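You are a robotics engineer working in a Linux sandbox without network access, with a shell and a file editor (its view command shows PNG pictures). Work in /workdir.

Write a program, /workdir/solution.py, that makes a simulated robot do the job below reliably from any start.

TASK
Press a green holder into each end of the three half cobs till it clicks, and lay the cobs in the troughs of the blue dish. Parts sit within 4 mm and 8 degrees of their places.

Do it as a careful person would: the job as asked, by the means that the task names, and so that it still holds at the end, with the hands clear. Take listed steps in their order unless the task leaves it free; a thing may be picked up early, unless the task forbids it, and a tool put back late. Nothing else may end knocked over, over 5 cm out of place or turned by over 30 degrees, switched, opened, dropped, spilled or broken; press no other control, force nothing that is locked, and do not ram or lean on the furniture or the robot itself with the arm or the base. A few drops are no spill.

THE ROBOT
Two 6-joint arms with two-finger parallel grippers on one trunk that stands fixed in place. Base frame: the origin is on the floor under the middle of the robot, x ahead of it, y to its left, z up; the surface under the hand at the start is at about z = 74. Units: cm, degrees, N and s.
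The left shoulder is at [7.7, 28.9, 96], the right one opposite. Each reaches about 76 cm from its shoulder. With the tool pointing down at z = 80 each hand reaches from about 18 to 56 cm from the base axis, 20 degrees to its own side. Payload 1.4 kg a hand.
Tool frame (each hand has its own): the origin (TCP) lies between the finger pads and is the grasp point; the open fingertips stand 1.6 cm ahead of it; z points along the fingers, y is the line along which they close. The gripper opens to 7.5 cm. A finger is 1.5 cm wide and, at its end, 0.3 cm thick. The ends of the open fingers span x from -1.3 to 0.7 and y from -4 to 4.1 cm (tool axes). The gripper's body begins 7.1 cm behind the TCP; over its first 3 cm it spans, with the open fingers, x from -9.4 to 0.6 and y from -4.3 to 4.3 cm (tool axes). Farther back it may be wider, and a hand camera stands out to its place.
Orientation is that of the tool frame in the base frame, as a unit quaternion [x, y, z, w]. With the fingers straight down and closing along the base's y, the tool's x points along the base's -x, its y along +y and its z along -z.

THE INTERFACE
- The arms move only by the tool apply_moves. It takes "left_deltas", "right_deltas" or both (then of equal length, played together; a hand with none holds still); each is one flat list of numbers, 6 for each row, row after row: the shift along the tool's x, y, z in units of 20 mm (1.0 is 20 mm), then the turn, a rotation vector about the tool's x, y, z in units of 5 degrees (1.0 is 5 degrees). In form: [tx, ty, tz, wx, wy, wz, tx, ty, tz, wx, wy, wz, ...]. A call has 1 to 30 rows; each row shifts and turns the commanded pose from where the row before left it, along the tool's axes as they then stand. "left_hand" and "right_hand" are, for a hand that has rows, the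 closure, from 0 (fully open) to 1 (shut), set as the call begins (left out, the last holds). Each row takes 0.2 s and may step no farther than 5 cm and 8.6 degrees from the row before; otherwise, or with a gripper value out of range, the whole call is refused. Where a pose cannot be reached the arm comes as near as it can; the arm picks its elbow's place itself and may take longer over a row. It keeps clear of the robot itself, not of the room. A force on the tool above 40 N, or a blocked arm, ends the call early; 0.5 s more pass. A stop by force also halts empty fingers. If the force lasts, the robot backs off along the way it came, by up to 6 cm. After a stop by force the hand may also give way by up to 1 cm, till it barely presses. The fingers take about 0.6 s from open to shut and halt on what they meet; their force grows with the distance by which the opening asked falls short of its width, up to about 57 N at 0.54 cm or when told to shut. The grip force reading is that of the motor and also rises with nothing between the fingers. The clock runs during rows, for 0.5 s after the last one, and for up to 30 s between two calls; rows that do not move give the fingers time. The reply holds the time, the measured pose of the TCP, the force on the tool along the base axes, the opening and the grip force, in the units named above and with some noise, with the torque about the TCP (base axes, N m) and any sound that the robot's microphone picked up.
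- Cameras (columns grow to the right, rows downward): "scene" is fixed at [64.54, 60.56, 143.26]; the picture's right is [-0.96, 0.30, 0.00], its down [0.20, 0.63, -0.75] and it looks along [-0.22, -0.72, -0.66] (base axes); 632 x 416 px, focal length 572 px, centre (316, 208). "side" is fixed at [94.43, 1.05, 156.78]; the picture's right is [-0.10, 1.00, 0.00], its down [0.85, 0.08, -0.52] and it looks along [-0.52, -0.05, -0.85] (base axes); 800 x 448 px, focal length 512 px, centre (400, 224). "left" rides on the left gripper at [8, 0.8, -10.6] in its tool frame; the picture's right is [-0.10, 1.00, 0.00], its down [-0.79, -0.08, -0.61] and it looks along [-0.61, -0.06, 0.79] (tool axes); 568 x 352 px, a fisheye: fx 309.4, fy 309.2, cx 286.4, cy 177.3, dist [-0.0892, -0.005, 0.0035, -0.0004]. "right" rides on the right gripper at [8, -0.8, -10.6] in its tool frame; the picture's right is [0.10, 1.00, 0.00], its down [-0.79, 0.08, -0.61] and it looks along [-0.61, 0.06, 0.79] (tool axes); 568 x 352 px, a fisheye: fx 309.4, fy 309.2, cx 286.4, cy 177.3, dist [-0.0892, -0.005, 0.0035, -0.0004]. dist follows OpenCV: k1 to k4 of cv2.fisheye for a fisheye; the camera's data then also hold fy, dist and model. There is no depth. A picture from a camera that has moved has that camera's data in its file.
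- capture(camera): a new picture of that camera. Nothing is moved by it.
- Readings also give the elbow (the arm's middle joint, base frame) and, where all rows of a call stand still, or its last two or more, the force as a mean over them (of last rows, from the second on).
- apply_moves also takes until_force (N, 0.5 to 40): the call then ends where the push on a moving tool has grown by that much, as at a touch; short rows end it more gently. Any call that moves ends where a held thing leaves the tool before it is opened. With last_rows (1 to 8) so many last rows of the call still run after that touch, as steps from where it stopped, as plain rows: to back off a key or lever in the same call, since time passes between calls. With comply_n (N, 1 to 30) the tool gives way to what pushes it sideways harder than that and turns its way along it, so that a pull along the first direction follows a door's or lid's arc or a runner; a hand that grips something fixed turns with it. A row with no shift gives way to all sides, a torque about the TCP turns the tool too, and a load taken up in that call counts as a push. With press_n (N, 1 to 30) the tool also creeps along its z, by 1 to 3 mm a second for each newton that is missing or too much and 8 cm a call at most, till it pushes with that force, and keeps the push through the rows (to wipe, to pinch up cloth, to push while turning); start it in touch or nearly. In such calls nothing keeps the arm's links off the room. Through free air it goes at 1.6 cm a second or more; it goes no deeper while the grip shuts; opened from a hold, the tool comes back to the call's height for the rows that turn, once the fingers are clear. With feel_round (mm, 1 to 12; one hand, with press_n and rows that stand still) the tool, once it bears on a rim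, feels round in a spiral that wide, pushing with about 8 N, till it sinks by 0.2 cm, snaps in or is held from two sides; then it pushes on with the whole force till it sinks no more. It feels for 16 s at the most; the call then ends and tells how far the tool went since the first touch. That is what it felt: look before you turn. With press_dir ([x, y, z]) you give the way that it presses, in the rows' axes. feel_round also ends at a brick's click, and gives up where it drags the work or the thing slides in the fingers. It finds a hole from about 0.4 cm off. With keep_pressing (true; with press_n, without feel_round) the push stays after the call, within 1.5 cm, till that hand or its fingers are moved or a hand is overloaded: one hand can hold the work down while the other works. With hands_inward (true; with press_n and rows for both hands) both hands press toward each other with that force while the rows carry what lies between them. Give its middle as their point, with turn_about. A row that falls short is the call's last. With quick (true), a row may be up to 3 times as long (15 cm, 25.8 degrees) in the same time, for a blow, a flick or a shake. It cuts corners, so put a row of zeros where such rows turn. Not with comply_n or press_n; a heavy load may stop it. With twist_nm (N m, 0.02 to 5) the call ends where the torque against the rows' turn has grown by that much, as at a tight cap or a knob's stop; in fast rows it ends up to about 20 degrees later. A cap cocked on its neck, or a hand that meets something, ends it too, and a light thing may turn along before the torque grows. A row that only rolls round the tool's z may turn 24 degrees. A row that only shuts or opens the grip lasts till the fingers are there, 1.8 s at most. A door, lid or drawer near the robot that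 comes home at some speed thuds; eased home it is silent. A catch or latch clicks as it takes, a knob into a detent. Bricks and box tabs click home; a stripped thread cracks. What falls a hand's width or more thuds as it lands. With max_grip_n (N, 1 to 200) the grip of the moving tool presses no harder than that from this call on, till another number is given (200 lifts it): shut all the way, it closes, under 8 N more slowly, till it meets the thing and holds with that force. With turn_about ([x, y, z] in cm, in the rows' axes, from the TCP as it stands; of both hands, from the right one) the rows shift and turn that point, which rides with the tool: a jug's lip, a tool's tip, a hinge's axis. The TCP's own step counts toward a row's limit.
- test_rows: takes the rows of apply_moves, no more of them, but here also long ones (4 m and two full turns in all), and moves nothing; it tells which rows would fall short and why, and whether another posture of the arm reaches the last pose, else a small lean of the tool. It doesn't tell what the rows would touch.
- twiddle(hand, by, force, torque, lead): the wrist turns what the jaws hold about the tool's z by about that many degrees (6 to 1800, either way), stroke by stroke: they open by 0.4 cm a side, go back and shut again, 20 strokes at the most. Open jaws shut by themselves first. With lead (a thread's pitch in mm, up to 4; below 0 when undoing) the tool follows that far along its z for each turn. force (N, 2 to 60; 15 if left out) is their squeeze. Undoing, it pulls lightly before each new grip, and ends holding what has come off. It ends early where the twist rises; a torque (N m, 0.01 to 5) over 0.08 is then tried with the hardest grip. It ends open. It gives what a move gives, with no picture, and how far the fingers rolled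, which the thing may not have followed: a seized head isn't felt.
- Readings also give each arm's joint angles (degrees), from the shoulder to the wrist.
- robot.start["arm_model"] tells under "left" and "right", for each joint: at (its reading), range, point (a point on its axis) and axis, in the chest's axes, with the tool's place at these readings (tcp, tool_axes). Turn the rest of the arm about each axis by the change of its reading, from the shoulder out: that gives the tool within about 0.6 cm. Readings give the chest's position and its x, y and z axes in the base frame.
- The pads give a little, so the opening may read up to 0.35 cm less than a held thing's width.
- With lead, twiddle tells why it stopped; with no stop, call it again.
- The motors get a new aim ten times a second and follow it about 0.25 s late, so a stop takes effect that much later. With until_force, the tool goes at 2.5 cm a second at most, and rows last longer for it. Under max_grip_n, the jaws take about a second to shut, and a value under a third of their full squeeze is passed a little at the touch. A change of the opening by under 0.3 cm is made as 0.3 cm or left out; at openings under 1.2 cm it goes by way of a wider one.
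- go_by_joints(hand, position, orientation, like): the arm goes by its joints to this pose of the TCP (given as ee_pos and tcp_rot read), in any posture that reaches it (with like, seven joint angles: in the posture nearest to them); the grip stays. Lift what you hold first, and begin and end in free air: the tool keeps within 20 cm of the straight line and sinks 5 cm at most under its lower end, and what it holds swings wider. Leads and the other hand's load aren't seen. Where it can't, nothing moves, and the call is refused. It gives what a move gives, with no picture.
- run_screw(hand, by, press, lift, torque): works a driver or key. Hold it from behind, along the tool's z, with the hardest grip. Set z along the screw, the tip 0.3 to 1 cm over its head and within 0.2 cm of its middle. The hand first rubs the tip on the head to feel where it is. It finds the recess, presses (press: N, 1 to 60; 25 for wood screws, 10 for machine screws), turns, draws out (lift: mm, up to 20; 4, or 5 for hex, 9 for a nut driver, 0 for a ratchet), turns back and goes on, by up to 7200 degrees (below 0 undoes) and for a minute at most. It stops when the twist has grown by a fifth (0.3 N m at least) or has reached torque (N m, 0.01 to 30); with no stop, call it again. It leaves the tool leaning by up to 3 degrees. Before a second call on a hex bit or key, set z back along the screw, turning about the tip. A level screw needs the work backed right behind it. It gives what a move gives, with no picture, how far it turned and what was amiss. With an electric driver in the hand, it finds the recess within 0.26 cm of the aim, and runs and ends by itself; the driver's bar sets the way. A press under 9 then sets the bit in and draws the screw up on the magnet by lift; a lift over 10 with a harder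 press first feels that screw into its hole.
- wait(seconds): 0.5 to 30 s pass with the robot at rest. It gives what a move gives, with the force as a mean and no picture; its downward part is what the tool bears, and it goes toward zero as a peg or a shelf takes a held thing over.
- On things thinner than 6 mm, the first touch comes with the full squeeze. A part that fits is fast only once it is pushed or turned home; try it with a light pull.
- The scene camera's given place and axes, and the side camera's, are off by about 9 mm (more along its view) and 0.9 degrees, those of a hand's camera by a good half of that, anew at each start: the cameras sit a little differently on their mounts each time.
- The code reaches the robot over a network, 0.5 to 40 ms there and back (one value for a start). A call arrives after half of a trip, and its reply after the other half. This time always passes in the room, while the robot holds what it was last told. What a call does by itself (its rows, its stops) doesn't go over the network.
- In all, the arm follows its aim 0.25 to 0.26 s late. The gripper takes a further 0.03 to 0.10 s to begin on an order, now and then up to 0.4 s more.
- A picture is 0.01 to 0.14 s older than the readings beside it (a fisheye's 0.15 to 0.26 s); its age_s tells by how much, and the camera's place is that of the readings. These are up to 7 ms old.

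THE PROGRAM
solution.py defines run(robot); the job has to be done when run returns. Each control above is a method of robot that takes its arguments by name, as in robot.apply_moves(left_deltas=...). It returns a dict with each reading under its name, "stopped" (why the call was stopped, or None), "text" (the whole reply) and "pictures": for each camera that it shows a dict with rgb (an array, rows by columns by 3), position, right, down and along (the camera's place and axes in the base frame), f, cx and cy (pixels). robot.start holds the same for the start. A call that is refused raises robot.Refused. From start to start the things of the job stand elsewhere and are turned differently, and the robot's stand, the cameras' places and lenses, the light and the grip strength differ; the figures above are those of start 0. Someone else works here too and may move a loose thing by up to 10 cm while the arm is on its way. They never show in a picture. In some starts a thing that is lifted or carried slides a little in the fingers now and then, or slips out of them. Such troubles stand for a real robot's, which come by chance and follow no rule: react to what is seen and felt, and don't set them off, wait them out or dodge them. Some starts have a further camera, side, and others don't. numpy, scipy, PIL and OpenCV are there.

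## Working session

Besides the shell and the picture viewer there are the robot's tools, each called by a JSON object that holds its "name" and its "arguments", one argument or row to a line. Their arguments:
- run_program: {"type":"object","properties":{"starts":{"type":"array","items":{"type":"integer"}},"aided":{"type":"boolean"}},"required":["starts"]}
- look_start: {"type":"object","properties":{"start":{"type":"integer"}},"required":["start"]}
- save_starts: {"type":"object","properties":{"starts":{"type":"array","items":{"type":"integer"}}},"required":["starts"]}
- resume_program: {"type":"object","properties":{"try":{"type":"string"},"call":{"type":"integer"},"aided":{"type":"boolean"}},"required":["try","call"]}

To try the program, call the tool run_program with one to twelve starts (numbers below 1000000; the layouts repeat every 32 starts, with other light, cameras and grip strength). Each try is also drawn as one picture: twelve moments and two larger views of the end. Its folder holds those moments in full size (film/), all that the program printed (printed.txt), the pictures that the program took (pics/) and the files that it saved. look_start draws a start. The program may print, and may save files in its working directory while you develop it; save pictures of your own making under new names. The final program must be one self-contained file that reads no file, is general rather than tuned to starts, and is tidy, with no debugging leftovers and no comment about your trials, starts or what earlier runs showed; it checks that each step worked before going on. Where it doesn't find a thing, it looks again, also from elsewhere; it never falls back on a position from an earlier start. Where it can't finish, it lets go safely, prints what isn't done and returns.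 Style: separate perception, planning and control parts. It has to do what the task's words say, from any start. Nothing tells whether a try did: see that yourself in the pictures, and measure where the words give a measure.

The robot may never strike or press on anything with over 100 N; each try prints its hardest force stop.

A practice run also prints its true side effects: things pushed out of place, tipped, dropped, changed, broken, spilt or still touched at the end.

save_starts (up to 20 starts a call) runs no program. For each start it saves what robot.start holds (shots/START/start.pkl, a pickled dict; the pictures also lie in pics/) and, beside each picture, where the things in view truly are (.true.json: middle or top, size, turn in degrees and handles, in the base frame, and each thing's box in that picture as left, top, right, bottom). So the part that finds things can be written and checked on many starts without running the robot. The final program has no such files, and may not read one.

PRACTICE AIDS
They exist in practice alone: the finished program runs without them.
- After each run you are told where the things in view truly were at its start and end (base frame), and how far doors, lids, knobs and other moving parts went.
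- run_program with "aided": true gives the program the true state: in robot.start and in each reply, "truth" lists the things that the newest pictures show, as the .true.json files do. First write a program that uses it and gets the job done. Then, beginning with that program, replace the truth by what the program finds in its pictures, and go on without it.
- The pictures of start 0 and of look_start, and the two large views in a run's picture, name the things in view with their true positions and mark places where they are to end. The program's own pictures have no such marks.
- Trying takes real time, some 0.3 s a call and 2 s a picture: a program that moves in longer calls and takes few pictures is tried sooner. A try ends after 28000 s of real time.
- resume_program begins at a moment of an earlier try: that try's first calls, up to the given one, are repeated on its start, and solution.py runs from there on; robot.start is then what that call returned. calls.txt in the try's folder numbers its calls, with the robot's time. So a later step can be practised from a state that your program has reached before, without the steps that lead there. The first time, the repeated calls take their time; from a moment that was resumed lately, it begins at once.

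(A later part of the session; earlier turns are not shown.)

```bash
cd /workdir/tools && export OMP_NUM_THREADS=1; python3 ends.py 029 | cut -c1-250; cat ends.py; for s in 84 85 86 92; do echo == $s; grep -n -i -B6 -A6 "Trouble" ../runs/029_start$s/log.txt | cut -c1-210 | head -50; done
```

```text
029_start75 (-0.00 -0.14 0° z76.9 h 6.16 6.22) (-0.06 -0.04 0° z76.9 h 6.22 6.22) (0.12 -0.18 0° z77.0 h 6.16 6.22)
029_start84 (0.21 0.08 0° z76.9 h 6.16 6.30) (0.06 -0.04 0° z77.0 h 6.16 6.23) (-0.05 -0.10 0° z76.9 h 6.16 6.30)
029_start85 (0.17 -0.10 0° z76.9 h 6.22 6.22) (-0.03 0.10 0° z77.0 h 6.22 6.22) (0.14 -0.14 0° z76.9 h 6.22 6.30)
029_start86 (0.00 0.10 0° z76.9 h 6.20 6.20) (-0.10 0.05 0° z76.9 h 6.20 6.20) (-0.10 0.05 0° z76.9 h 6.20 6.20)
029_start87 (-0.11 0.05 0° z76.9 h 6.22 6.22) (0.07 -0.07 0° z76.9 h 6.22 6.22) (0.04 0.03 0° z76.9 h 6.15 6.22)
029_start88 (-0.07 -0.07 0° z76.9 h 6.16 6.30) (0.06 -0.04 0° z76.9 h 6.16 6.22) (0.09 0.04 0° z76.9 h 6.22 6.23)
029_start89 (-0.22 0.03 1° z76.9 h 6.17 6.24) (0.00 0.00 1° z76.9 h 6.17 6.24) (-0.06 -0.06 1° z76.9 h 6.17 6.17)
029_start90 (-0.01 0.14 0° z77.0 h 6.17 6.17) (-0.06 -0.06 0° z76.9 h 6.17 6.25) (-0.02 0.12 -1° z77.0 h 6.26 6.33)
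029_start91 (0.00 0.00 0° z76.9 h 6.19 6.24) (-0.04 0.19 0° z77.0 h 6.19 6.24) (-0.15 0.06 0° z77.0 h 6.19 6.24)
029_start92 (0.34 -0.08 0° z76.9 h 6.17 6.25) (0.00 0.00 0° z76.9 h 6.17 6.18) (0.37 0.16 0° z76.9 h 6.17 6.25)
029_start93 (-0.24 -0.17 0° z77.0 h 6.22 6.22) (0.14 -0.14 0° z77.0 h 6.22 6.22) (0.03 0.10 0° z77.0 h 6.08 6.30)
029_start95 (0.00 0.15 0° z76.9 h 6.20 6.30) (-0.00 -0.05 0° z76.9 h 6.20 6.20) (0.00 0.10 0° z76.9 h 6.20 6.20)
"""ends.py RUN: judges the end state of aided tries from the last truth in their records."""
import sys,glob,pickle,numpy as np
def judge(T):
    d=[t for t in T if t['name']=='corn dish'];C=[t for t in T if t['name']=='half corn cob'];H=[t for t in T if t['name']=='corn holder']
    if not d: return 'no dish in view'
    a=np.radians(d[0]['yaw']);R=np.array([[np.cos(a),np.sin(a)],[-np.sin(a),np.cos(a)]]);out=[]
    for c in C:
        l=R@(np.array(c['centre'][:2])-d[0]['centre'][:2]);l[1]-=6.55*np.clip(round(l[1]/6.55),-1,1);ang=(c['yaw']-d[0]['yaw']+90)%180-90
        h=sorted(np.linalg.norm(np.array(x['centre'])-c['centre']) for x in H)[:2]
        out.append('(%.2f %.2f %.0f° z%.1f h %s)'%(*l,ang,c['centre'][2],' '.join('%.2f'%x for x in h)))
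    return ' '.join(out)
if __name__=='__main__':
    for f in sorted(glob.glob(f'/workdir/runs/{sys.argv[1]}_start*/rec.pkl')):
        L=pickle.load(open(f,'rb'));T=max((r[2].get('truth',[]) for r in L[-5:]),key=len);print(f.split('/')[-2],judge(T))
== 84
43-197 t333 take R h14[ 49. -12.] slant20/open4.0/sc3.2
44-   lying 198 holder m1.00 v1.66  true-est [-0.04 -0.4  -0.  ] 
45-   attach [-0.35  0.97] t20.0 w1.70 lean0 tip0.07
46-   held 208 holder m1.00 w1.70 [-0.35  0.97] t20.0  true-est [ 0.02 -0.44 -0.12] hole other m0.80
47-209 t354 press L R
48-   ! 209 stopped in row 6 (left hand): the held thing left the tool; the commanded pose is now the measured one
49:Trouble: stopped in row 6 (left hand): the held thing left the tool; the commanded pose is now the measured one
50-210 t356 recover
51-215 t358 hunt
52-   things d10[62.  6.] c12[45. 15.] h14[ 49. -12.]v1.7 h15[ 57. -10.]v6.1 h16[64. 26.]v1.8 h17[54. 24.]v2.5 h18[ 43. -14.]v2.3 h19[40.  8.]v6.3 c11[49.  2.] c13[37.  1.] missing []
53-219 t358 take L c12[45. 15.] slant22/open6.6/sc3.2
54-   lying 221 cob m1.00   true-est [-0.22 -0.34 -0.04] 
55-   attach [-0.26  0.77] t22.1 w4.46 lean0 tip1.23
== 85
50-192 t320 carry R
51-   lying 201 holder m0.98 v4.95  true-est [-1.4  -0.98 -0.  ] 
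52-202 t336 take R c12[30. -5.] slant15/open6.6/sc3.2
53-   lying 203 cob m0.98   true-est [-1.39 -1.   -0.04] 
54-   attach [-0.38  0.68] t15.0 w4.48 lean0 tip1.17
55-   ! 208 stopped in row 8 (right hand): the held thing left the tool; the commanded pose is now the measured one
56:Trouble: stopped in row 8 (right hand): the held thing left the tool; the commanded pose is now the measured one
57-209 t348 recover
58-214 t350 take R c12[30. -6.] slant22/open6.6/sc2.9
59-   lying 216 cob m1.00   true-est [-1.46 -1.    0.05] 
60-   attach [-0.26  0.76] t22.0 w4.48 lean0 tip1.24
61-   held 222 cob m0.87 w4.48 [-0.34  0.77] t22.7  true-est [-1.52 -1.06 -0.14] hole [0.9 3.1]
62-223 t362 take L h19[45. 13.] slant20/open4.0/sc3.2
== 86
13-72 t130 take L c12[28. 41.] slant15/open6.6/sc3.2
14-   lying 73 cob m0.91   true-est [ 0.49  0.14 -0.04] 
15-   attach [-0.35  0.58] t15.2 w4.46 lean0 tip1.09
16-   held 79 cob m0.66 w4.46 [-0.34  0.63] t15.5  true-est [0.46 0.15 0.06] hole [5.3 0.6]
17-80 t142 take R h16[39. 15.] slant27/open4.0/sc3.2
18-   lying 81 holder m1.00 v0.00  true-est [ 0.43 -0.04  0.  ] 
19:Trouble: a holder is not where it was
20-82 t147 recover
21-94 t159 take R h15[47. 13.] slant34/open4.0/sc2.9
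22-   lying 95 holder m1.00 v1.32  true-est [ 0.4   0.05 -0.  ] 
23-   attach [-0.22  1.11] t34.4 w1.71 lean-0 tip0.12
24-   held 102 holder m1.00 w1.71 [-0.22  1.11] t34.4  true-est [ 0.37  0.07 -0.11] hole other m0.35
25-103 t171 press L R
--
30-   ! 124 heard: snap
31-   push 0:-0.87(-0.0,0.2) 0:-0.60(0.0,0.2) 0:-0.34(0.1,0.1) 0:-0.02(-0.0,0.0) 0:0.27(-0.0,-0.1) 0:0.53(-0.0,-0.1) 0:0.59(0.0,-0.2) 2:0.68(-0.1,-0.2) 4:1.30 6:1.47(-0.1,-0.1) 8:1.46(-0.2,-0.1) 10:1.61(-0.2,-0
32-129 t212 take R h16[38.  9.] slant35/open3.6/sc-0.4
33-   lying 130 holder m1.00 v0.29  true-est [ 0.35 -0.   -0.01] 
34-   attach [0.82 0.79] t34.9 w1.91 lean-12 tip0.19
35-   ! 138 stopped in row 6 (right hand): the held thing left the tool; the commanded pose is now the measured one
36:Trouble: stopped in row 6 (right hand): the held thing left the tool; the commanded pose is now the measured one
37-139 t227 recover
38-153 t243 take R h16[38.  9.] slant35/open3.6/sc-0.4
39-   lying 154 holder m1.00 v0.54  true-est [ 0.32  0.05 -0.  ] 
40-   attach [0.75 0.72] t34.9 w1.76 lean-12 tip0.12
41-   held 163 holder m1.00 w1.76 [0.75 0.72] t34.9  true-est [0.1  0.08 0.02] hole other m0.92
42-164 t260 carry R
== 92
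24-   lying 107 holder m1.00 v0.70  true-est [ 0.72  0.   -0.  ] 
25-108 t197 take L h18[57. 20.] slant12/open3.6/sc1.3
26-   lying 109 holder m1.00 v0.71  true-est [ 0.7   0.01 -0.  ] 
27-   attach [0.05 1.07] t12.0 w1.73 lean-12 tip0.14
28-117 t210 carry L
29-   settle 119 8 [0.2 0.  1. ] [0. 0. 0. 0. 0. 0.]
30:Trouble: something is in the way of the left hand
31-127 t224 recover
32-132 t227 hunt
33-   things c11[41.  7.] c12[30. -4.] c13[37. -9.] h14[ 46. -10.]v3.0 h15[ 39. -15.]v1.6 h16[ 44. -21.]v1.2 h17[49. 17.]v7.5 h18[53. 14.]v0.7 h19[73. 12.]v2.5 d10[58.  5.] missing []
34-136 t227 rake h19[73. 12.]
35-136 t227 set_aside L
36-136 t227 carry L
--
122-   attach [-1.03  1.86] t42.3 w4.47 lean0 tip2.17
123-   held 419 cob m0.77 w4.47 [-0.95  1.9 ] t42.1  true-est [ 0.89  0.09 -0.05] hole
124-420 t673 lay R
125-   held 421 cob m0.83 w4.47 [-0.94  1.91] t42.1  true-est [ 0.87  0.03 -0.02] hole
126-   lying 424 dish m0.98   true-est [ 1.07  0.33 -0.03] 
127-   settle 426 8 [-0.41 -0.2  -0.5 ] [0. 0. 0. 0. 0. 0.]
128:Trouble: something is in the way of the right hand
129-434 t686 recover
130-439 t688 lay R
131-   held 441 cob m0.88 w4.45 [-0.9   1.86] t42.0  true-est [0.98 0.05 0.05] hole
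132-   lying 444 dish m0.93   true-est [ 0.97  0.23 -0.02] 
133-   settle 449 6 [-0.08 -0.05  0.  ] [ 0.1 -0.1  0.3 -0.1 -0.1 -0.2]
134-   lying 458 cob m1.00   true-est [ 0.88 -0.   -0.  ] misfit 0.03 0.2
```

```bash
cd /workdir && grep -v "push\|attach" runs/029_start92/log.txt | cut -c1-170 | grep -n -i "dish\|lay \|misfit\|Trouble\|survey\|hunt\|things" ; cat src/dev.py
```

```text
1:1 t0 survey
2:   things d10[55. -1.] c11[44. 13.] c12[30. -4.] c13[56. 22.] h14[ 46. -10.]v1.9 h15[ 39. -15.]v1.2 h16[ 44. -21.]v0.2 h17[64.  6.]v4.6 h18[68. 17.]v0.6 h19[73. 12.]v1.2 
26:Trouble: something is in the way of the left hand
28:132 t227 hunt
29:   things c11[41.  7.] c12[30. -4.] c13[37. -9.] h14[ 46. -10.]v3.0 h15[ 39. -15.]v1.6 h16[ 44. -21.]v1.2 h17[49. 17.]v7.5 h18[53. 14.]v0.7 h19[73. 12.]v2.5 d10[58.  5.] 
57:242 t415 lay L
59:   lying 247 dish m0.98   true-est [ 0.97  0.03 -0.03] 
60:   lying 256 cob m0.97   true-est [0.84 0.05 0.01] misfit 0.05 0.0
82:333 t561 lay R
86:   lying 343 cob m1.00   true-est [ 1.05 -0.03  0.06] misfit 20.22 20.1
88:   lying 345 cob m0.99   true-est [ 1.03 -0.04  0.05] misfit 20.20 20.3
90:353 t587 lay R
92:   lying 358 dish m0.43   true-est [ 1.14  0.34 -0.04] 
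93:   lying 367 cob m1.00   true-est [ 0.99  0.16 -0.  ] misfit 0.01 0.2
95:   lying 371 cob m1.00   true-est [0.94 0.21 0.02] misfit 0.13 0.0
98:384 t631 lay L
100:   lying 389 dish m0.98   true-est [ 0.87  0.15 -0.05] 
101:   lying 397 cob m1.00   true-est [ 1.    0.17 -0.1 ] misfit 0.13 0.2
103:   lying 400 cob m1.00   true-est [0.95 0.03 0.01] misfit 0.19 0.3
107:420 t673 lay R
109:   lying 424 dish m0.98   true-est [ 1.07  0.33 -0.03] 
111:Trouble: something is in the way of the right hand
113:439 t688 lay R
115:   lying 444 dish m0.93   true-est [ 0.97  0.23 -0.02] 
117:   lying 458 cob m1.00   true-est [ 0.88 -0.   -0.  ] misfit 0.03 0.2
138:540 t846 hunt
139:   things c11[58.  5.] c13[44. -1.] h15[ 41. -17.]v2.5 d10[58.  5.] c12[63.  1.] missing []
149:584 t916 lay L
151:   lying 589 dish m0.98   true-est [ 0.86  0.02 -0.03] 
152:   lying 599 cob m0.99   true-est [0.89 0.09 0.01] misfit 0.09 0.2
154:   lying 602 cob m0.99   true-est [ 0.88 -0.04  0.02] misfit 0.28 0.5
157:618 t962 lay R
159:   lying 622 dish m0.95   true-est [ 0.95  0.32 -0.02] 
160:   lying 629 cob m1.00   true-est [ 0.91 -0.04 -0.1 ] misfit 0.05 0.4
162:   lying 632 cob m0.98   true-est [ 0.76 -0.04  0.01] misfit 0.45 0.4
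164:645 t993 lay R
166:   lying 649 dish m0.89   true-est [ 1.04  0.24 -0.03] 
167:   lying 664 cob m0.97   true-est [ 0.81  0.   -0.1 ] misfit 0.07 0.3

import pickle as _pk, traceback as _tb
np.set_printoptions(precision=2, suppress=True, linewidth=220)
_KIND = {'corn dish': DISH, 'half corn cob': COB, 'corn holder': HOLDER}


class _Rec:
    def __init__(s, robot):
        s.r = robot; s.start = robot.start; s.Refused = robot.Refused; s.log = []; s.last = robot.start
        s.log.append(('start', {}, s.strip(robot.start)))
    def strip(s, d):
        o = dict(d); o['pictures'] = {c: dict(p, rgb=cv2.imencode('.png', p['rgb'])[1]) for c, p in d.get('pictures', {}).items()}
        return o
    def __getattr__(s, n):
        def f(**k):
            d = getattr(s.r, n)(**k); s.last = dict(s.last, **d); s.log.append((n, k, s.strip(d)))
            for l in d.get('text', '').split('\n'):
                if l.startswith('heard') or l.startswith('stopped') or 'short' in l or 'reach' in l: print('   !', len(s.log) - 1, l[:200])
            return d
        return f


def _truth(rec, thing):
    T = [t for t in rec.last.get('truth', []) if _KIND.get(t['name']) is thing.kind]
    if not T: return ''
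    c = (thing.place() @ shift(1.1 * (thing.kind is HOLDER)))[:3, 3]
    t = min(T, key=lambda t: np.linalg.norm(t['centre'] - c))
    return f" true-est {t['centre'] - c}"


def _instrument(job, rec, after=None):
    sc = job.scene
    def nm(a):
        if isinstance(a, Arm): return a.name[0].upper()
        if isinstance(a, Thing): return a.kind.name[0] + str(a.pose.slot.start // 6) + str(a.place()[:2, 3].round(0))
        if isinstance(a, Grip): return 'slant%.0f/open%.1f/sc%.1f' % (a.slant, a.opening, a.score)
        return ''
    def wrap(o, name, post=None, pre=True):
        f = getattr(o, name)
        def g(*a, **k):
            if pre: print('%d t%.0f' % (len(rec.log), rec.last['time']), name, *filter(None, map(nm, a)), flush=True)
            try: return f(*a, **k)
            finally:
                if post: post(*a)
        setattr(o, name, g)
    for n in ('take', 'press', 'lay', 'rake', 'set_aside', 'carry', 'recover', 'review'): wrap(job, n)
    show = lambda *a: print('   things', ' '.join('%s%s' % (nm(t), 'v%.1f' % t.pin_votes if t.kind is HOLDER else '') for t in sc.things), 'missing', [t.kind.name for t in sc.missing])
    at = sc.attach
    def attach(t, a): at(t, a); print('   attach', t.pose.value[[0, 2], 3], 't%.1f' % np.degrees(np.arcsin(t.pose.value[2, 0])), 'w%.2f' % a.opening, 'lean%.0f' % np.degrees(np.arcsin(a.tool()[2, 1])), 'tip%.2f' % (balls_of(a.bodies()) @ (0, 0, 1, -1) - TABLE).min())
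    sc.attach = attach
    wrap(job, 'survey', show); wrap(job, 'hunt', show)
    wrap(job, 'check_lying', lambda a, t, *_: print('   lying', len(rec.log) - 1, t.kind.name, 'm%.2f' % t.match, 'v%.2f' % t.pin_votes if t.kind is HOLDER else '', _truth(rec, t), 'misfit %.2f %.1f' % tuple(sc.misfit(t) / np.array([1, DEG])) if len(t.holders) == 2 else ''), False)
    wrap(job, 'check_held', lambda a: a.load and (a.load.kind is COB or sc.other(a).load) and print('   held', len(rec.log) - 1, a.load.kind.name, 'm%.2f' % a.load.match, 'w%.2f' % a.opening, a.load.pose.value[[0, 2], 3], 't%.1f' % np.degrees(np.arcsin(a.load.pose.value[2, 0])), _truth(rec, a.load), 'hole', *job.hole, *(['other m%.2f' % sc.other(a).load.match] if sc.other(a).load else [])), False)
    push = Press.push
    def p(self, f, d):
        r = push(self, f, d); TR.append('%.0f:%.2f' % (f, r[0]) + ('(%.1f,%.1f)' % tuple(r[1:]) if np.hypot(*r[1:]) > .15 or f == 0 else '')); return r
    Press.push = p; TR = []
    def flush(*a):
        if TR: print('   push', *TR); TR.clear()
    lu = job.line_up
    job.line_up = lambda *a: (flush(), lu(*a))
    wrap(job, 'insert', flush, False)
    st = job.driver.settle
    def settle(a, tol):
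        n = len(rec.log)
        try: st(a, tol)
        finally:
            if len(rec.log) - n > 5: print('   settle', n, len(rec.log) - n, (a.tool() - a.tool(job.driver.goals[a]))[:3, 3], np.degrees(job.driver.trims[a]).round(1))
    job.driver.settle = settle; job.hole = []
    fh = sc.find_holes
    def holes(pic):
        r = fh(pic); job.hole = [(px - pic.pixels((c.place() @ mouth(e))[None, :3, 3])[0]).round(1) for c, e, px in r] if getattr(job, 'hp', None) is not pic else job.hole; job.hp = pic; return r
    sc.find_holes = holes


def run(robot):
    _watchdog(2400)
    rec = _Rec(robot); job = Job(rec); _instrument(job, rec); t0 = _time.process_time()
    import contextlib
    with open('log.txt', 'w', buffering=1) as f, contextlib.redirect_stdout(f):
        try: job.run()
        except Exception: print('CRASH', _tb.format_exc())
    L = open('log.txt').read().split('\n')
    print('cpu %.0f' % (_time.process_time() - t0), 'snaps', sum('heard: snap' in l for l in L), [l[:70] for l in L if l[:5] in ('Troub', 'Done.', 'Not d', 'CRASH')][:8])
    _pk.dump(rec.log, open('rec.pkl', 'wb'))
```

```bash
cd /workdir && sed -n 1,400p parts/p2_see.py
```

```text
# ======================================================================================
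# Perception: pictures, and one estimate of the things, the cameras and the arms
# ======================================================================================

FINGERTIP = Kind('fingertip', 0, 0, (),
                 np.r_[grid((-.33, .62), (0, .26), [1.55]), grid((-3.6, .62), (0, .8), [-1.8])], [])
COLOUR_LIMITS = {HOLDER: .1, COB: .3, DISH: .3, FINGERTIP: .8}
GLOSS = {DISH: .5}                      # share of that limit to which reflections may thin the colour at an edge
FRINGES = {HOLDER: .63}                 # pixels by which the colour ends short of the edge
ROUGHNESS = {HOLDER: .06, COB: .14}     # cm by which ribs and kernels leave the outline
LYING_ROUGHNESS = {HOLDER: .17, COB: .14}       # a holder may also lie on an edge
HOLE_NOISE = .04
SHRINKING = (1, 1, .5, .25, .1, 0)      # of the search for edges, round by round
ROAMING = 14.0                          # how far beside the other parts a lost thing is looked for
LEAFLET_LEAN = 30 * DEG


def spread(lengths, degrees):
    return np.r_[np.broadcast_to(lengths, 3), np.radians(np.broadcast_to(degrees, 3))]


ROOT_SPREAD = spread((1, .4, .4), (.5, 1, .3))
ZERO_SPREAD = np.radians([.6, .8, .8, 3, 2.5, 2.5])
PLAY_SPREAD = np.radians([.1, .08, .1, .2, .15, .15])
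MOUNT_SPREAD = spread((.3, .3, .7), .4)
STAND_SPREAD = spread((.5, .5, 1.2), .7)
LYING_SPREAD = spread((.6, .6, .01), (.05, .05, 7))
PROPPED_SPREAD = spread((.6, .6, .5), (.05, 4, 7))
NUDGED_SPREAD = spread((.25, .25, .01), (.05, .05, 3))
GRIPPED_SPREAD = spread((.12, .02, .1), (.05, .7, .4))
SLIDING_SPREAD = spread((.3, .01, .45), (.01, 8, .1))
LARGEST_SWIVEL = {HOLDER: 6 * DEG, COB: np.pi}  # a holder's glossy side can mirror grey, which looks like a swivel


def camera_pose(data):
    pose = shift(*data['position'])
    pose[:3, :3] = Rotation.from_matrix(np.array([data['right'], data['down'], data['along']]).T).as_matrix()
    return pose


def sample(image, pixels):
    """Interpolated values of a one-channel image at pixels (..., 2)."""
    flat = pixels.reshape(-1, 2).astype(np.float32)
    rows = np.resize(flat, (len(flat) // 1000 + 1, 1000, 2)) if len(flat) > 1000 else flat[None]
    values = cv2.remap(image, rows, None, cv2.INTER_LINEAR, borderMode=cv2.BORDER_REPLICATE) if len(flat) else flat
    return values.ravel()[:len(flat)].reshape(pixels.shape[:-1])


class Picture:
    """A camera's picture, its lens, and for each kind of thing an image of how much of its colour is there."""

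    def __init__(self, camera, data):
        self.camera = camera
        self.pose = camera_pose(data)
        self.focal = np.array([data['f'], data.get('fy', data['f'])])
        self.centre = np.array([data['cx'], data['cy']])
        self.fisheye = data['dist'] if data.get('model') == 'fisheye' else None
        self.size = np.array(data['rgb'].shape[1::-1])
        self.postures = {}      # arm -> (readings, opening) when it was taken
        self.robot = {}         # arm -> its bodies then
        red, green, blue = cv2.split(self.balanced(np.asarray(data['rgb'], np.float32)))
        self.light = green + 15
        self.colour = {HOLDER: green - np.maximum(red, blue), COB: np.minimum(red, 1.2 * green) - blue,
                       DISH: blue - red, FINGERTIP: np.float32(np.percentile(green, 80)) - green}

    @staticmethod
    def balanced(rgb):
        """The picture with its bright, nearly grey parts made grey."""
        some = rgb[::4, ::4].reshape(-1, 3) + 1
        cast = np.log(some / some[:, 1:2])
        grey = (some[:, 1] > .45 * np.percentile(some[:, 1], 95)) & (abs(cast - (.1, 0, -.15)) < .3).all(1)
        return rgb / np.exp(np.median(cast[grey], 0)).astype(np.float32) if grey.sum() > 200 else rgb

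    def is_close_up(self, thing):
        """Whether the thing is held in the hand that took the picture."""
        return bool(thing and thing.arm and thing.arm.name == self.camera)

    def project(self, points):
        """Pixels of points in the camera's frame."""
        if self.fisheye is None:
            return points[..., :2] / np.maximum(points[..., 2:], 1e-3) * self.focal + self.centre
        radius = np.hypot(points[..., X], points[..., Y]) + 1e-9
        angle = np.arctan2(radius, points[..., Z])
        bent = np.where(angle < 1.3, angle * np.polyval([*self.fisheye[::-1], 1], angle ** 2), 9)
        return points[..., :2] * (bent / radius)[..., None] * self.focal + self.centre

    def pixels(self, points):
        return self.project(transform(inverse(self.pose), points))

    def within(self, pixels):
        inside = ((pixels > 4) & (pixels < self.size - 5)).all(-1)
        return inside if self.fisheye is None else inside & (np.linalg.norm(pixels - self.centre, axis=-1) < 285)

    def shows(self, kind, pixels):
        return sample(self.colour[kind], pixels) > COLOUR_LIMITS[kind] * sample(self.light, pixels)

    def contour(self, kind, place):
        """Points round the silhouette of a thing: in its own frame, as pixels, and their outward normals."""
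        seen = inverse(self.pose) @ place
        points = transform(seen, kind.outline)
        towards = unit(points.mean(0))
        depth = points @ towards
        if depth.min() < .3 or towards[Z] < .25:
            return None
        across = unit(np.cross((0, 1, 0), towards))
        flat = np.c_[points @ across, points @ np.cross(towards, across)] / depth[:, None]
        corners = cv2.convexHull(flat.astype(np.float32), returnPoints=False)[:, 0]
        corners = kind.outline[np.r_[corners, corners[0]]]
        sides = np.linalg.norm(np.diff(self.project(transform(seen, corners)), axis=0), axis=1)
        run = np.r_[0, np.cumsum(np.minimum(sides, 400) + 1e-9)]
        count = int(np.clip(run[-1] / 4, 14, 90))
        at = (np.arange(count) + .5) / count * run[-1]
        side = np.searchsorted(run, at) - 1
        along = corners[side + 1] - corners[side]
        local = corners[side] + along * ((at - run[side]) / np.diff(run)[side])[:, None]
        pixels = self.project(transform(seen, local))
        way = unit(self.project(transform(seen, local + 1e-3 * unit(along))) - pixels)
        return local, pixels, np.c_[way[:, 1], -way[:, 0]], run[-1]

    def edges(self, kind, pixels, normals, reach):
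        """How far along each normal the kind's colour ends, and whether it does so within reach."""
        steps = np.arange(-reach - 3, reach + 3.01, .5)
        lines = pixels[:, None] + steps[:, None] * normals[:, None]
        beside = np.c_[normals[:, 1], -normals[:, 0]][:, None]
        colour = sum(sample(self.colour[kind], lines + k * beside) for k in (-1, 0, 1)) / 3
        limit = COLOUR_LIMITS[kind] * sample(self.light, lines)
        inner = (colour[:, :-12] + colour[:, 1:-11] + colour[:, 2:-10]) / 3
        outer = (colour[:, 12:] + colour[:, 11:-1] + colour[:, 10:-2]) / 3
        ends = (inner > GLOSS.get(kind, 1) * limit[:, 1:-11]) & (outer < np.minimum(.45 * inner, limit[:, 11:-1]))
        strength = ends * (colour[:, 4:-8] - colour[:, 8:-4]) * np.exp(-.5 * (steps[6:-6] / reach) ** 2)
        best = strength.argmax(1)
        profile = np.take_along_axis(colour, best[:, None] + np.arange(13), 1)
        fall = np.maximum(-np.diff(profile), 0) ** 2
        offsets = steps[6:-6][best] + fall @ ((np.arange(12) - 5.5) / 2) / (fall.sum(1) + 1e-6)
        return offsets + FRINGES.get(kind, 0), (strength.max(1) > 0) & self.within(pixels + offsets[:, None] * normals)

    def dark_spot(self, face):
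        """Pixel of the hole near the origin of a cob's end face, which is this pose's y-z plane; None if there is none."""
        cell, steps = .04, np.arange(-45, 46)
        across = np.stack(np.broadcast_arrays(0, steps[:, None], steps), -1) * cell
        light = sample(self.light, self.pixels(transform(face, across)))
        smooth = cv2.GaussianBlur(light, None, .06 / cell)
        ring = np.array([np.roll(smooth, way.round().astype(int), (0, 1)) for way in lathe([(0, .45 / cell)], 8)[:, 1:]])
        around = np.minimum(np.sort(ring, 0)[2], np.maximum(ring[:4], ring[4:]).min(0))
        ratio = np.where(np.linalg.norm(across, axis=-1) < 1.2, smooth / around, 1)
        best = np.unravel_index(ratio.argmin(), ratio.shape)
        if ratio[best] > .55:
            return None
        dark = np.maximum((smooth[best] + 2 * around[best]) / 3 - light, 0) * (np.linalg.norm(across - across[best], axis=-1) < .3)
        return self.pixels(transform(face, np.tensordot(dark, across)[None] / dark.sum()))[0]

    def gradients(self, points):
        """How the pixels of points (n, 3) change as these move along the base's axes: (n, 3, 2)."""
        return (self.pixels(points[:, None] + 1e-3 * np.eye(3)) - self.pixels(points)[:, None]) * 1e3

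    def thin_line(self, points):
        """Contrast, against both of its sides, of a pin that would lie along these points."""
        pixels = self.pixels(points)
        way = unit(pixels[-1] - pixels[0])
        across = np.array([way[1], -way[0]])
        half = max(2.2, .35 * self.focal[0] / np.linalg.norm(points[0] - self.pose[:3, 3]))
        offsets = np.array([-half, 0, half])[:, None] + np.linspace(-.5, .5, 5) * half
        left, middle, right = sample(self.light, pixels + offsets[..., None, None] * across)
        ridge = (abs(2 * middle - left - right) - abs(left - right)) / (left + right)
        return np.clip(ridge, 0, .3).mean(1).max()


def on_outline(kind, local):
    """Leaves out where a convex outline is untrue: over the dish's notches, and where a fingertip was cut off."""
    if kind is DISH:
        from_trough = abs((local[:, Y] + TROUGH_PITCH / 2) % TROUGH_PITCH - TROUGH_PITCH / 2)
        return (local[:, Z] < 0) | (abs(local[:, X]) < 6) | (from_trough > 2.7)
    return local[:, Z] > -1.2 if kind is FINGERTIP else np.ones(len(local), bool)


@dataclass
class Edges:
    """The edges found round one outline."""
    rows: np.ndarray        # how their expected places change with the unknowns
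    offsets: np.ndarray     # found less expected, in pixels
    receding: np.ndarray    # how they change if the thing moves away from the camera
    reach: int
    visible: int
    matched: int

    def weights(self, close_up):
        """Blur and light make a whole outline look a little larger or smaller; up close its size tells no distance."""
        weights = np.diag(1 / (((self.reach / 4) ** 2 + self.offsets ** 2) * .3 * max(1, len(self.offsets) / 12)))
        for mode in (np.full(len(self.offsets), .3), self.receding * close_up):
            weighted = weights @ mode
            weights = weights - np.outer(weighted, weighted) / (mode @ weighted + 1)
        return weights


class Filter:
    """A Kalman filter over some Unknowns."""

    def __init__(self):
        self.unknowns = []
        self.covariance = np.zeros((0, 0))

    def add(self, value, deviation):
        self.unknowns.append(Unknown(value, len(self.unknowns)))
        self.covariance = np.pad(self.covariance, (0, 6))
        self.loosen(self.unknowns[-1], deviation)
        return self.unknowns[-1]

    def loosen(self, unknown, deviation, keep=1.0):
        """Adds uncertainty to an unknown, keeping the given share of what was there."""
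        self.covariance[unknown.slot] *= keep
        self.covariance[:, unknown.slot] *= keep
        self.covariance[unknown.slot, unknown.slot] += np.diag(deviation ** 2)

    def chain(self, place, slopes, unknown):
        """Appends an unknown pose to a place; slopes give the place's twist for a change of the state."""
        place = place @ unknown.value
        slopes = np.zeros((6, len(self.covariance))) if slopes is None else slopes.copy()
        slopes[:, unknown.slot] += adjoint(place)
        return place, slopes

    def update(self, measure, rounds):
        """Iterated update; measure(round) yields (rows, weights, offsets) at the present values."""
        before = [Unknown(unknown.value, k) for k, unknown in enumerate(self.unknowns)]
        step = np.zeros(len(self.covariance))
        for setting in rounds:
            information, pull = np.zeros_like(self.covariance), np.zeros_like(step)
            for rows, weights, offsets in measure(setting):
                information += rows.T @ weights @ rows
                pull += rows.T @ weights @ offsets
            after = np.linalg.solve(np.eye(len(step)) + self.covariance @ information, self.covariance)
            step = after @ (pull + information @ step)
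            for unknown, old in zip(self.unknowns, before):
                unknown.value = old.changed(step[unknown.slot])
        self.covariance = (after + after.T) / 2

    def save(self):
        return [unknown.value for unknown in self.unknowns], self.covariance.copy()

    def restore(self, saved):
        self.covariance = saved[1].copy()
        for unknown, value in zip(self.unknowns, saved[0]):
            unknown.value = value


class Scene:
    """All that is known of the arms, the cameras, the things and the room."""

    def __init__(self, start):
        self.filter = Filter()
        add = self.filter.add
        self.arms = [Arm(name, add(shift(6, 30 * side, 96), ROOT_SPREAD), add(np.zeros(6), ZERO_SPREAD),
                         add(np.zeros(6), PLAY_SPREAD)) for name, side in (('left', 1), ('right', -1))]
        self.reply = None
        self.read(start)
        self.seen_at = {arm: arm.readings for arm in self.arms}
        self.nominal_mounts = {arm.name: inverse(read_pose(start, arm)) @ camera_pose(start['pictures'][arm.name])
                               for arm in self.arms}
        self.cameras = {name: add(mount, MOUNT_SPREAD) for name, mount in self.nominal_mounts.items()}
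        self.fixed = sorted(set(start['pictures']) - set(self.cameras), key=lambda name: name != 'scene')
        self.cameras.update({name: add(camera_pose(start['pictures'][name]), STAND_SPREAD) for name in self.fixed})
        self.missing = [Thing(kind, add(np.eye(4), LYING_SPREAD))
                        for kind in (DISH, COB, HOLDER) for _ in range(kind.count)]
        self.dish = self.missing[0]
        self.things = []
        self.footprints = np.zeros((0, 2))
        self.patch = self.fence = None
        self.all_seen = False
        self.fixtures = []
        for name in self.nominal_mounts:
            self.seat_camera(self.picture(name, start['pictures'][name]))
        self.prior = self.filter.save()

    def read(self, reply):
        self.reply = reply
        for arm in self.arms:
            arm.readings = solve_joints(arm.nominal_root, read_pose(reply, arm))
            arm.opening = max(float(reply[arm.name + '_opening']), 0.0)

    def picture(self, camera, data):
        picture = Picture(camera, data)
        for arm in self.arms:
            readings = arm.readings
            if arm.name == camera:
                readings = solve_joints(arm.nominal_root, picture.pose @ inverse(self.nominal_mounts[camera]))
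            picture.postures[arm] = readings, arm.opening
        self.place_robot(picture)
        return picture

    # ---- the state of the job

    def other(self, arm):
        return self.arms[arm is self.arms[0]]

    def loose(self, kind):
        return [thing for thing in self.things if thing.kind is kind and thing.arm is None]

    def troughs(self):
        return [self.dish.place() @ trough for trough in TROUGHS]

    def misfit(self, cob):
        """Distance and angle by which a cob lies off the nearest trough, which by itself centres it sideways."""
        local = min((inverse(trough) @ cob.place() for trough in self.troughs()),
                    key=lambda pose: np.linalg.norm(pose[:3, 3]))
        return np.linalg.norm(local[:3, 3] * (1, .6, .4)), np.arccos(min(abs(local[X, X]), 1))

    def is_done(self, cob):
        distance, angle = self.misfit(cob)
        return cob.arm is None and len(cob.holders) == 2 and distance < .22 + .06 * cob.layings and angle < 5 * DEG

    def free_troughs(self, cob):
        others = [body for thing in self.things if thing.arm is None and thing not in (cob, self.dish)
                  for body in thing.bodies()]
        return [trough for trough in self.troughs() if clearance(transform(trough, COB.solids[0].balls), others) > 0]

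    def over_dish(self, place):
        return (abs((inverse(self.dish.place()) @ place)[:2, 3]) < DISH.half_size[:2]).all()

    def put(self, thing, place):
        """Notes that a thing lies at about this place: on the table, or else on the dish."""
        thing.arm, thing.misses = None, 0
        on_dish = thing is not self.dish and self.over_dish(place)
        height = TABLE + thing.kind.half_size[Z] + on_dish * (TROUGHS[0][Z, 3] + DISH.half_size[Z] - COB.half_size[Z])
        roll = inverse(upright(place)) @ place if thing.kind is COB else np.eye(4)
        thing.holders = {end: roll @ seat for end, seat in thing.holders.items()}
        thing.pose.value = shift(*place[:2, 3], height) @ rot(Z, heading(place))
        in_trough = on_dish and thing.kind is COB and np.less(self.misfit(thing), (.6, 10 * DEG)).all()
        self.filter.loosen(thing.pose, PROPPED_SPREAD if on_dish and not in_trough else LYING_SPREAD, 0)

    def attach(self, thing, arm):
        """Notes that the arm's fingers have centred a thing between them; a holder that seems thick lay on an edge."""
        held = inverse(arm.tool()) @ thing.place()
        axis, across = unit(held[:3, X] * (1, 0, 1)), np.array([0, np.sign(held[Y, Y]), 0])
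        pose = shift(held[X, 3], 0, held[Z, 3])
        pose[:3, :3] = np.c_[axis, across, np.cross(axis, across)]
        if thing.kind is HOLDER and arm.opening > 2 * HOLDER.half_size[Y] + .1:
            pose = pose @ rot(X, np.pi / 4)
        thing.pose.value, thing.arm, arm.load = pose, arm, thing
        thing.gripped, thing.width, thing.presses = pose, arm.opening, 0
        self.filter.loosen(thing.pose, GRIPPED_SPREAD, 0)

    def detach(self, arm):
        thing, arm.load = arm.load, None
        self.put(thing, thing.place())
        return thing

    def join(self, cob, end, seat, arm):
        """Notes that the holder in an arm's hand now sits in the cob."""
        cob.holders[end], cob.presses = seat, 0
        self.things.remove(arm.load)
        arm.load = None

    def turn_round(self, cob):
        """Swaps the names of a cob's ends."""
        cob.holders = {-end: rot(Z, np.pi) @ seat for end, seat in cob.holders.items()}
        self.put(cob, cob.place() @ rot(Z, np.pi))

    def unsettle(self, thing):
        """Allows that a lying thing may have moved a little, so that the next picture places it anew."""
        self.filter.loosen(thing.pose, NUDGED_SPREAD)

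    def lose(self, thing):
        if thing.arm:
            self.detach(thing.arm)
        if thing in self.things:
            self.things.remove(thing)
            self.missing.append(thing)

    # ---- refining it by a picture

    def place_robot(self, picture):
        """Puts camera and arms where they were for a picture; returns (place, slopes) of the camera and the tools."""
        tools = {}
        for arm, (readings, opening) in picture.postures.items():
            joints = readings + arm.error(readings)
            frames = arm.frames(joints)
            slopes = np.zeros((6, len(self.filter.covariance)))
            slopes[:, arm.root.slot] = adjoint(arm.root.value)
            slopes[:, arm.zero.slot] = slopes[:, arm.play.slot] = joint_twists(frames)
            tools[arm.name] = frames[-1], slopes
            picture.robot[arm] = arm.bodies(joints, opening)
        camera = self.filter.chain(*tools.get(picture.camera, (np.eye(4), None)), self.cameras[picture.camera])
        picture.pose = camera[0]
        return camera, tools

    def placed(self, tools):
        """The place and slopes of each thing, given those of the tools."""
        return {thing: self.filter.chain(*(tools[thing.arm.name] if thing.arm else (np.eye(4), None)), thing.pose)
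                for thing in self.things}

    def screen(self, picture, placed, thing, skip=None):
        """The bodies that may hide a part of a thing: robot and other parts, but not the hand that holds it close."""
        bodies = [body for arm, some in picture.robot.items() for body in some
                  if not (arm is thing.arm and picture.is_close_up(thing))]
        others = [other for other in self.things if other is not self.dish or not self.over_dish(placed[thing][0])]
        return bodies + [(kind.solids[0], placed[other][0] @ local) for other in others
                         for k, (kind, local) in enumerate(other.parts()) if (other, k) != (thing, skip)]

    def marks(self, picture, tools):
        """The outlines that a picture may show: (thing, kind, place, slopes, bodies that may hide it)."""
        placed = self.placed(tools)
```

```bash
cd /workdir && cat tools/replay.py; sed -n 400,560p parts/p2_see.py
```

```text
"""Replays a recorded try through the code that made it (or other code), up to a call."""
import sys,pickle,runpy,io,contextlib,numpy as np,cv2
cv2.setNumThreads(1)
sys.path.insert(0,'/workdir/tools')
from montage import montage
np.set_printoptions(precision=2,suppress=True,linewidth=220)
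class Stop(BaseException): pass
def decode(d): return dict(d,pictures={c:dict(p,rgb=cv2.imdecode(p['rgb'],1)) for c,p in d['pictures'].items()})
def record(run): return pickle.load(open(f'/workdir/runs/{run}/rec.pkl','rb'))
class Replay:
    class Refused(Exception): pass
    def __init__(s,run,stop): s.log=record(run);s.start=decode(s.log[0][2]);s.n=0;s.stop=stop
    def __getattr__(s,name):
        def f(**k):
            if s.n>=min(s.stop,len(s.log)-1): raise Stop
            s.n+=1;assert s.log[s.n][0]==name,(s.n,name);return decode(s.log[s.n][2])
        return f
def replay(run,stop,code=None,hook=None):
    G={};f=code or f'/workdir/runs/{run}/solution.py';exec(compile(open(f).read(),f,'exec'),G);r=Replay(run,stop);job=G['Job'](r);job.shots={}
    cap=job.driver.capture
    def capture(c):
        p=cap(c);p.n=r.n;p.rgb=decode(r.log[r.n][2])['pictures'][c]['rgb'];p.truth=r.log[r.n][2].get('truth');job.shots[r.n]=p;return p
    job.driver.capture=capture
    if hook: hook(job,r,G)
    try: job.run()
    except Stop: pass
    return job,r,G
def draw(G,sc,p,S=2,crop=None):
    im=cv2.resize(np.ascontiguousarray((255*(p.rgb[...,::-1]/255.)**.7).astype(np.uint8)),None,fx=S,fy=S,interpolation=cv2.INTER_CUBIC);tf=G['transform']
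    _,tools=sc.place_robot(p)
    for thing,kind,place,slopes,screen in sc.marks(p,tools):
        c=p.contour(kind,place)
        if c is None: continue
        local,u,n,_=c;vis=p.within(u)&G['on_outline'](kind,local)&~G['hidden'](p.pose[:3,3],tf(place,local),screen,.12);off,ok=p.edges(kind,u,n,3)
        for a,v,o,k in zip(u,vis,off,ok):
            if v: cv2.circle(im,tuple(((a+.5)*S-.5).round().astype(int)),1,(255,0,255) if k and abs(o)<1.5 else (0,0,255),-1)
        for x in {'holder':[4],'cob':[-5.5,5.5]}.get(kind.name,[]): cv2.drawMarker(im,tuple(((p.pixels(tf(place,np.array([[x,0,0.]])))[0]+.5)*S-.5).clip(-9,9999).round().astype(int)),(255,255,0),0,7)
    return im if crop is None else im[crop[1]*S:crop[3]*S,crop[0]*S:crop[2]*S]
def shots(run,ns,S=2,crop=None,code=None):
    out=[]
    def hook(job,r,G):
        ob=job.scene.observe
        def observe(p):
            ob(p)
            if p.n in ns and p.n==r.n and p.n not in [o[0] for o in out]: out.append((p.n,draw(G,job.scene,p,S,crop)))
        job.scene.observe=observe
    res=replay(run,max(ns),code,hook);return [o[1] for o in out],res
        placed = self.placed(tools)
        for thing, (place, slopes) in placed.items():
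            for k, (kind, local) in enumerate(thing.parts()[:1 if picture.is_close_up(thing) else None]):
                yield thing, kind, place @ local, slopes, self.screen(picture, placed, thing, k)
        for arm, (_, opening) in picture.postures.items():
            if arm.name == picture.camera and not arm.load and opening > 2.5:
                for side in (-1, 1):
                    place = tools[arm.name][0] @ shift(y=side * opening / 2) @ np.diag([1., side, 1, 1])
                    yield None, FINGERTIP, place, tools[arm.name][1], []

    def seat_camera(self, picture):
        """Finds where a hand's camera sits: first the shift at which the open fingertips stand out best, then their edges."""
        shifts = grid(*[np.arange(-most, most, step) for most, step in ((1.4, .1), (1.4, .1), (3, .2))])
        contrast = -.01 * np.linalg.norm(shifts, axis=1)
        for _, kind, place, _, _ in self.marks(picture, self.place_robot(picture)[1]):
            local, _, normals, _ = picture.contour(kind, place)
            used = on_outline(kind, local)
            pixels = picture.project(transform(inverse(picture.pose) @ place, local[used]) - shifts[:, None])
            inside, outside = (sample(picture.light, pixels + 2 * k * normals[used]) for k in (-1, 1))
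            contrast += np.log(outside / inside).clip(-.6, .6).sum(1)
        mount = self.cameras[picture.camera]
        mount.value = mount.value @ shift(*shifts[contrast.argmax()])
        self.filter.update(lambda shrink: self.evidence(picture, [], shrink, {}, set()), SHRINKING[-2:] * 2)

    def turn_wrist(self, arm, picture):
        """A first guess of how a wrist's readings err: the angles that put the blue of a picture on the dish."""
        errors = np.radians(grid([0], [0], [0], *[np.arange(-15, 16, 1.5)] * 3))
        points = grid(np.arange(-12, 13, 1.6), np.arange(-15.2, 16, 1.6), [.5])
        weights = np.where((abs(points) < DISH.half_size).all(1), 1, -1)
        readings = picture.postures[arm][0]
        cameras = arm.tool(readings + arm.error(readings) + errors) @ self.cameras[arm.name].value
        pixels = picture.project(transform(inverse(cameras) @ self.dish.place(), points))
        score = (picture.shows(DISH, pixels) & picture.within(pixels)) @ weights - ((errors / ZERO_SPREAD) ** 2).sum(1) / 2
        arm.zero.value = arm.zero.value + errors[score.argmax()]

    def find_holes(self, picture):
        """(cob, end, pixel) for the open holes of held cobs that the picture shows from near by."""
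        placed = self.placed(self.place_robot(picture)[1])
        eye, holes = picture.pose[:3, 3], []
        for cob, end in itertools.product([thing for thing in placed if thing.arm and thing.kind is COB], (-1, 1)):
            face = placed[cob][0] @ mouth(end)
            point, ray = face[None, :3, 3], face[:3, 3] - eye
            if (end not in cob.holders and np.linalg.norm(ray) < 30 and unit(ray) @ face[:3, X] > .4
                    and picture.within(picture.pixels(point))[0]
                    and not hidden(eye, point, self.screen(picture, placed, cob, 0), 0)[0]):
                holes.append((cob, end, picture.dark_spot(face)))
        return [hole for hole in holes if hole[2] is not None]

    def trace(self, picture, kind, place, slopes, screen, roughness, shrink):
        """Finds a thing's edges near its expected outline; None if too little of that is in view."""
        contour = picture.contour(kind, place)
        if contour is None:
            return None
        local, pixels, normals, length = contour
        points = transform(place, local)
        visible = picture.within(pixels) & on_outline(kind, local)
        if visible.sum() >= 4:
            visible[visible] = ~hidden(picture.pose[:3, 3], points[visible], screen, .12 if shrink < .3 else .3)
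        if visible.sum() < 4:
            return None
        points, pixels, normals = points[visible], pixels[visible], normals[visible]
        gradient = (picture.gradients(points) * normals[:, None]).sum(-1)
        rows = np.c_[gradient, np.cross(points, gradient)] @ slopes
        tolerance = max(1.5, roughness * np.linalg.norm(gradient, axis=1).mean())
        doubt = np.sqrt(((rows @ self.filter.covariance) * rows).sum(1).max())
        reach = round(max(2 * tolerance, shrink * min(3 * doubt, .1 * length, 40)))
        offsets, found = picture.edges(kind, pixels, normals, reach)
        receding = gradient @ (place[:3, 3] - picture.pose[:3, 3])
        return Edges(rows[found], offsets[found], receding[found], reach, len(points),
                     (abs(offsets[found]) < tolerance).sum())

    def age(self, picture):
        """The play in a joint is another one the farther the arm has moved since the last picture."""
        for arm, (readings, _) in picture.postures.items():
            keep = np.exp(-np.linalg.norm(readings - self.seen_at[arm]) / .5)
            arm.play.value = arm.play.value * keep
            self.filter.loosen(arm.play, PLAY_SPREAD * np.sqrt(1.01 - keep ** 2), keep)
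            self.seen_at[arm] = readings

    def evidence(self, picture, holes, shrink, tally, doubted):
        """Yields (rows, weights, offsets) of what a picture shows, and tallies the edges matched for each thing."""
        (_, camera_slopes), tools = self.place_robot(picture)
        tally.clear()
        for thing, kind, place, slopes, screen in self.marks(picture, tools):
            roughness = (ROUGHNESS if thing and thing.arm else LYING_ROUGHNESS).get(kind, 0)
            edges = self.trace(picture, kind, place, slopes - camera_slopes, screen, roughness, shrink)
            if edges:
                tally[thing] = tally.get(thing, 0) + np.array([edges.matched, edges.visible])
                if thing not in doubted and len(edges.offsets) >= 4:
                    yield edges.rows, edges.weights(picture.is_close_up(thing)), edges.offsets
        placed = self.placed(tools)
        for cob, end, pixel in holes:
            place, slopes = placed[cob]
            point = (place @ mouth(end))[None, :3, 3]
            gradient = picture.gradients(point)[0].T
            yield (np.c_[gradient, np.cross(point, gradient)] @ (slopes - camera_slopes),
                   np.eye(2) / (HOLE_NOISE * np.linalg.norm(gradient[0])) ** 2, pixel - picture.pixels(point)[0])

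    def observe(self, picture):
        """Refines everything by a picture, and notes which things it confirms."""
        self.age(picture)
        holes, tally, doubted = self.find_holes(picture), {}, set()
        saved = self.filter.save()
        for _ in range(2):
            self.filter.restore(saved)
            self.filter.update(lambda shrink: self.evidence(picture, holes, shrink, tally, doubted), SHRINKING)
            wrong = {thing for thing, (matched, visible) in tally.items() if matched < .4 * visible and thing}
            if wrong <= doubted:
                break
            doubted |= wrong
        self.place_robot(picture)
        for thing in self.things:
            matched, visible = tally.get(thing, (0, 0))
            thing.match = matched / visible if visible >= 8 else np.nan
            if thing.match > .55:
                thing.misses = 0
                if thing.kind is HOLDER and thing.arm is None:
                    self.find_pin(picture, thing)
            elif thing.match < .3:
                thing.misses += 1

    @staticmethod
    def follow_slide(cob):
        """Puts a held cob as far beyond the fingertips as their opening tells."""
        across = np.cross(cob.pose.value[:3, X], (0, 1, 0))
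        outward = unit(across * np.sign(across[Z]))
        beyond = np.sqrt(cob.width ** 2 - cob.arm.opening ** 2) / 2
        cob.pose.value = shift(*(beyond - (cob.pose.value[:3, 3] - TIP) @ outward) * outward) @ cob.pose.value

    def observe_load(self, picture, thing):
        """The same, but gives up the known place of a thing in the hand if it has clearly slid."""
        self.age(picture)
        if thing.kind is COB and thing.arm.holds_by_tips():
            self.follow_slide(thing)
        saved, before = self.save(), thing.pose.value
        self.filter.loosen(thing.pose, SLIDING_SPREAD)
        self.observe(picture)
        slide, whole = (to_step(inverse(pose) @ thing.pose.value) for pose in (before, thing.gripped))
        slight = np.linalg.norm(slide[:3]) < .2 and np.linalg.norm(slide[3:]) < 4 * DEG
        if slight or np.linalg.norm(whole[3:]) > LARGEST_SWIVEL[thing.kind] and not thing.match > .92:
            self.restore(saved)
            self.observe(picture)

    def save(self):
        return self.filter.save(), {thing: (thing.misses, thing.pin_votes) for thing in self.things}

    def restore(self, saved):
        """Takes back what pictures have told since the state was saved."""
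        self.filter.restore(saved[0])
        for thing, counts in saved[1].items():
            thing.misses, thing.pin_votes = counts

    def find_pin(self, picture, holder):
        """Weighs on which end of a holder the picture shows the pin, and turns the holder round if need be."""
        screen = [body for bodies in picture.robot.values() for body in bodies] + [(HOLDER.solids[0], holder.place())]
        screen += [body for thing in self.things for body in thing.bodies()
                   if thing is not holder and not (thing is self.dish and self.over_dish(holder.place()))]
        contrast = {}
        for end in (-1, 1):
            points = transform(holder.place(), grid(end * np.linspace(2.2, 3.6, 9), [0], [0]))
            pixels = picture.pixels(points)
```

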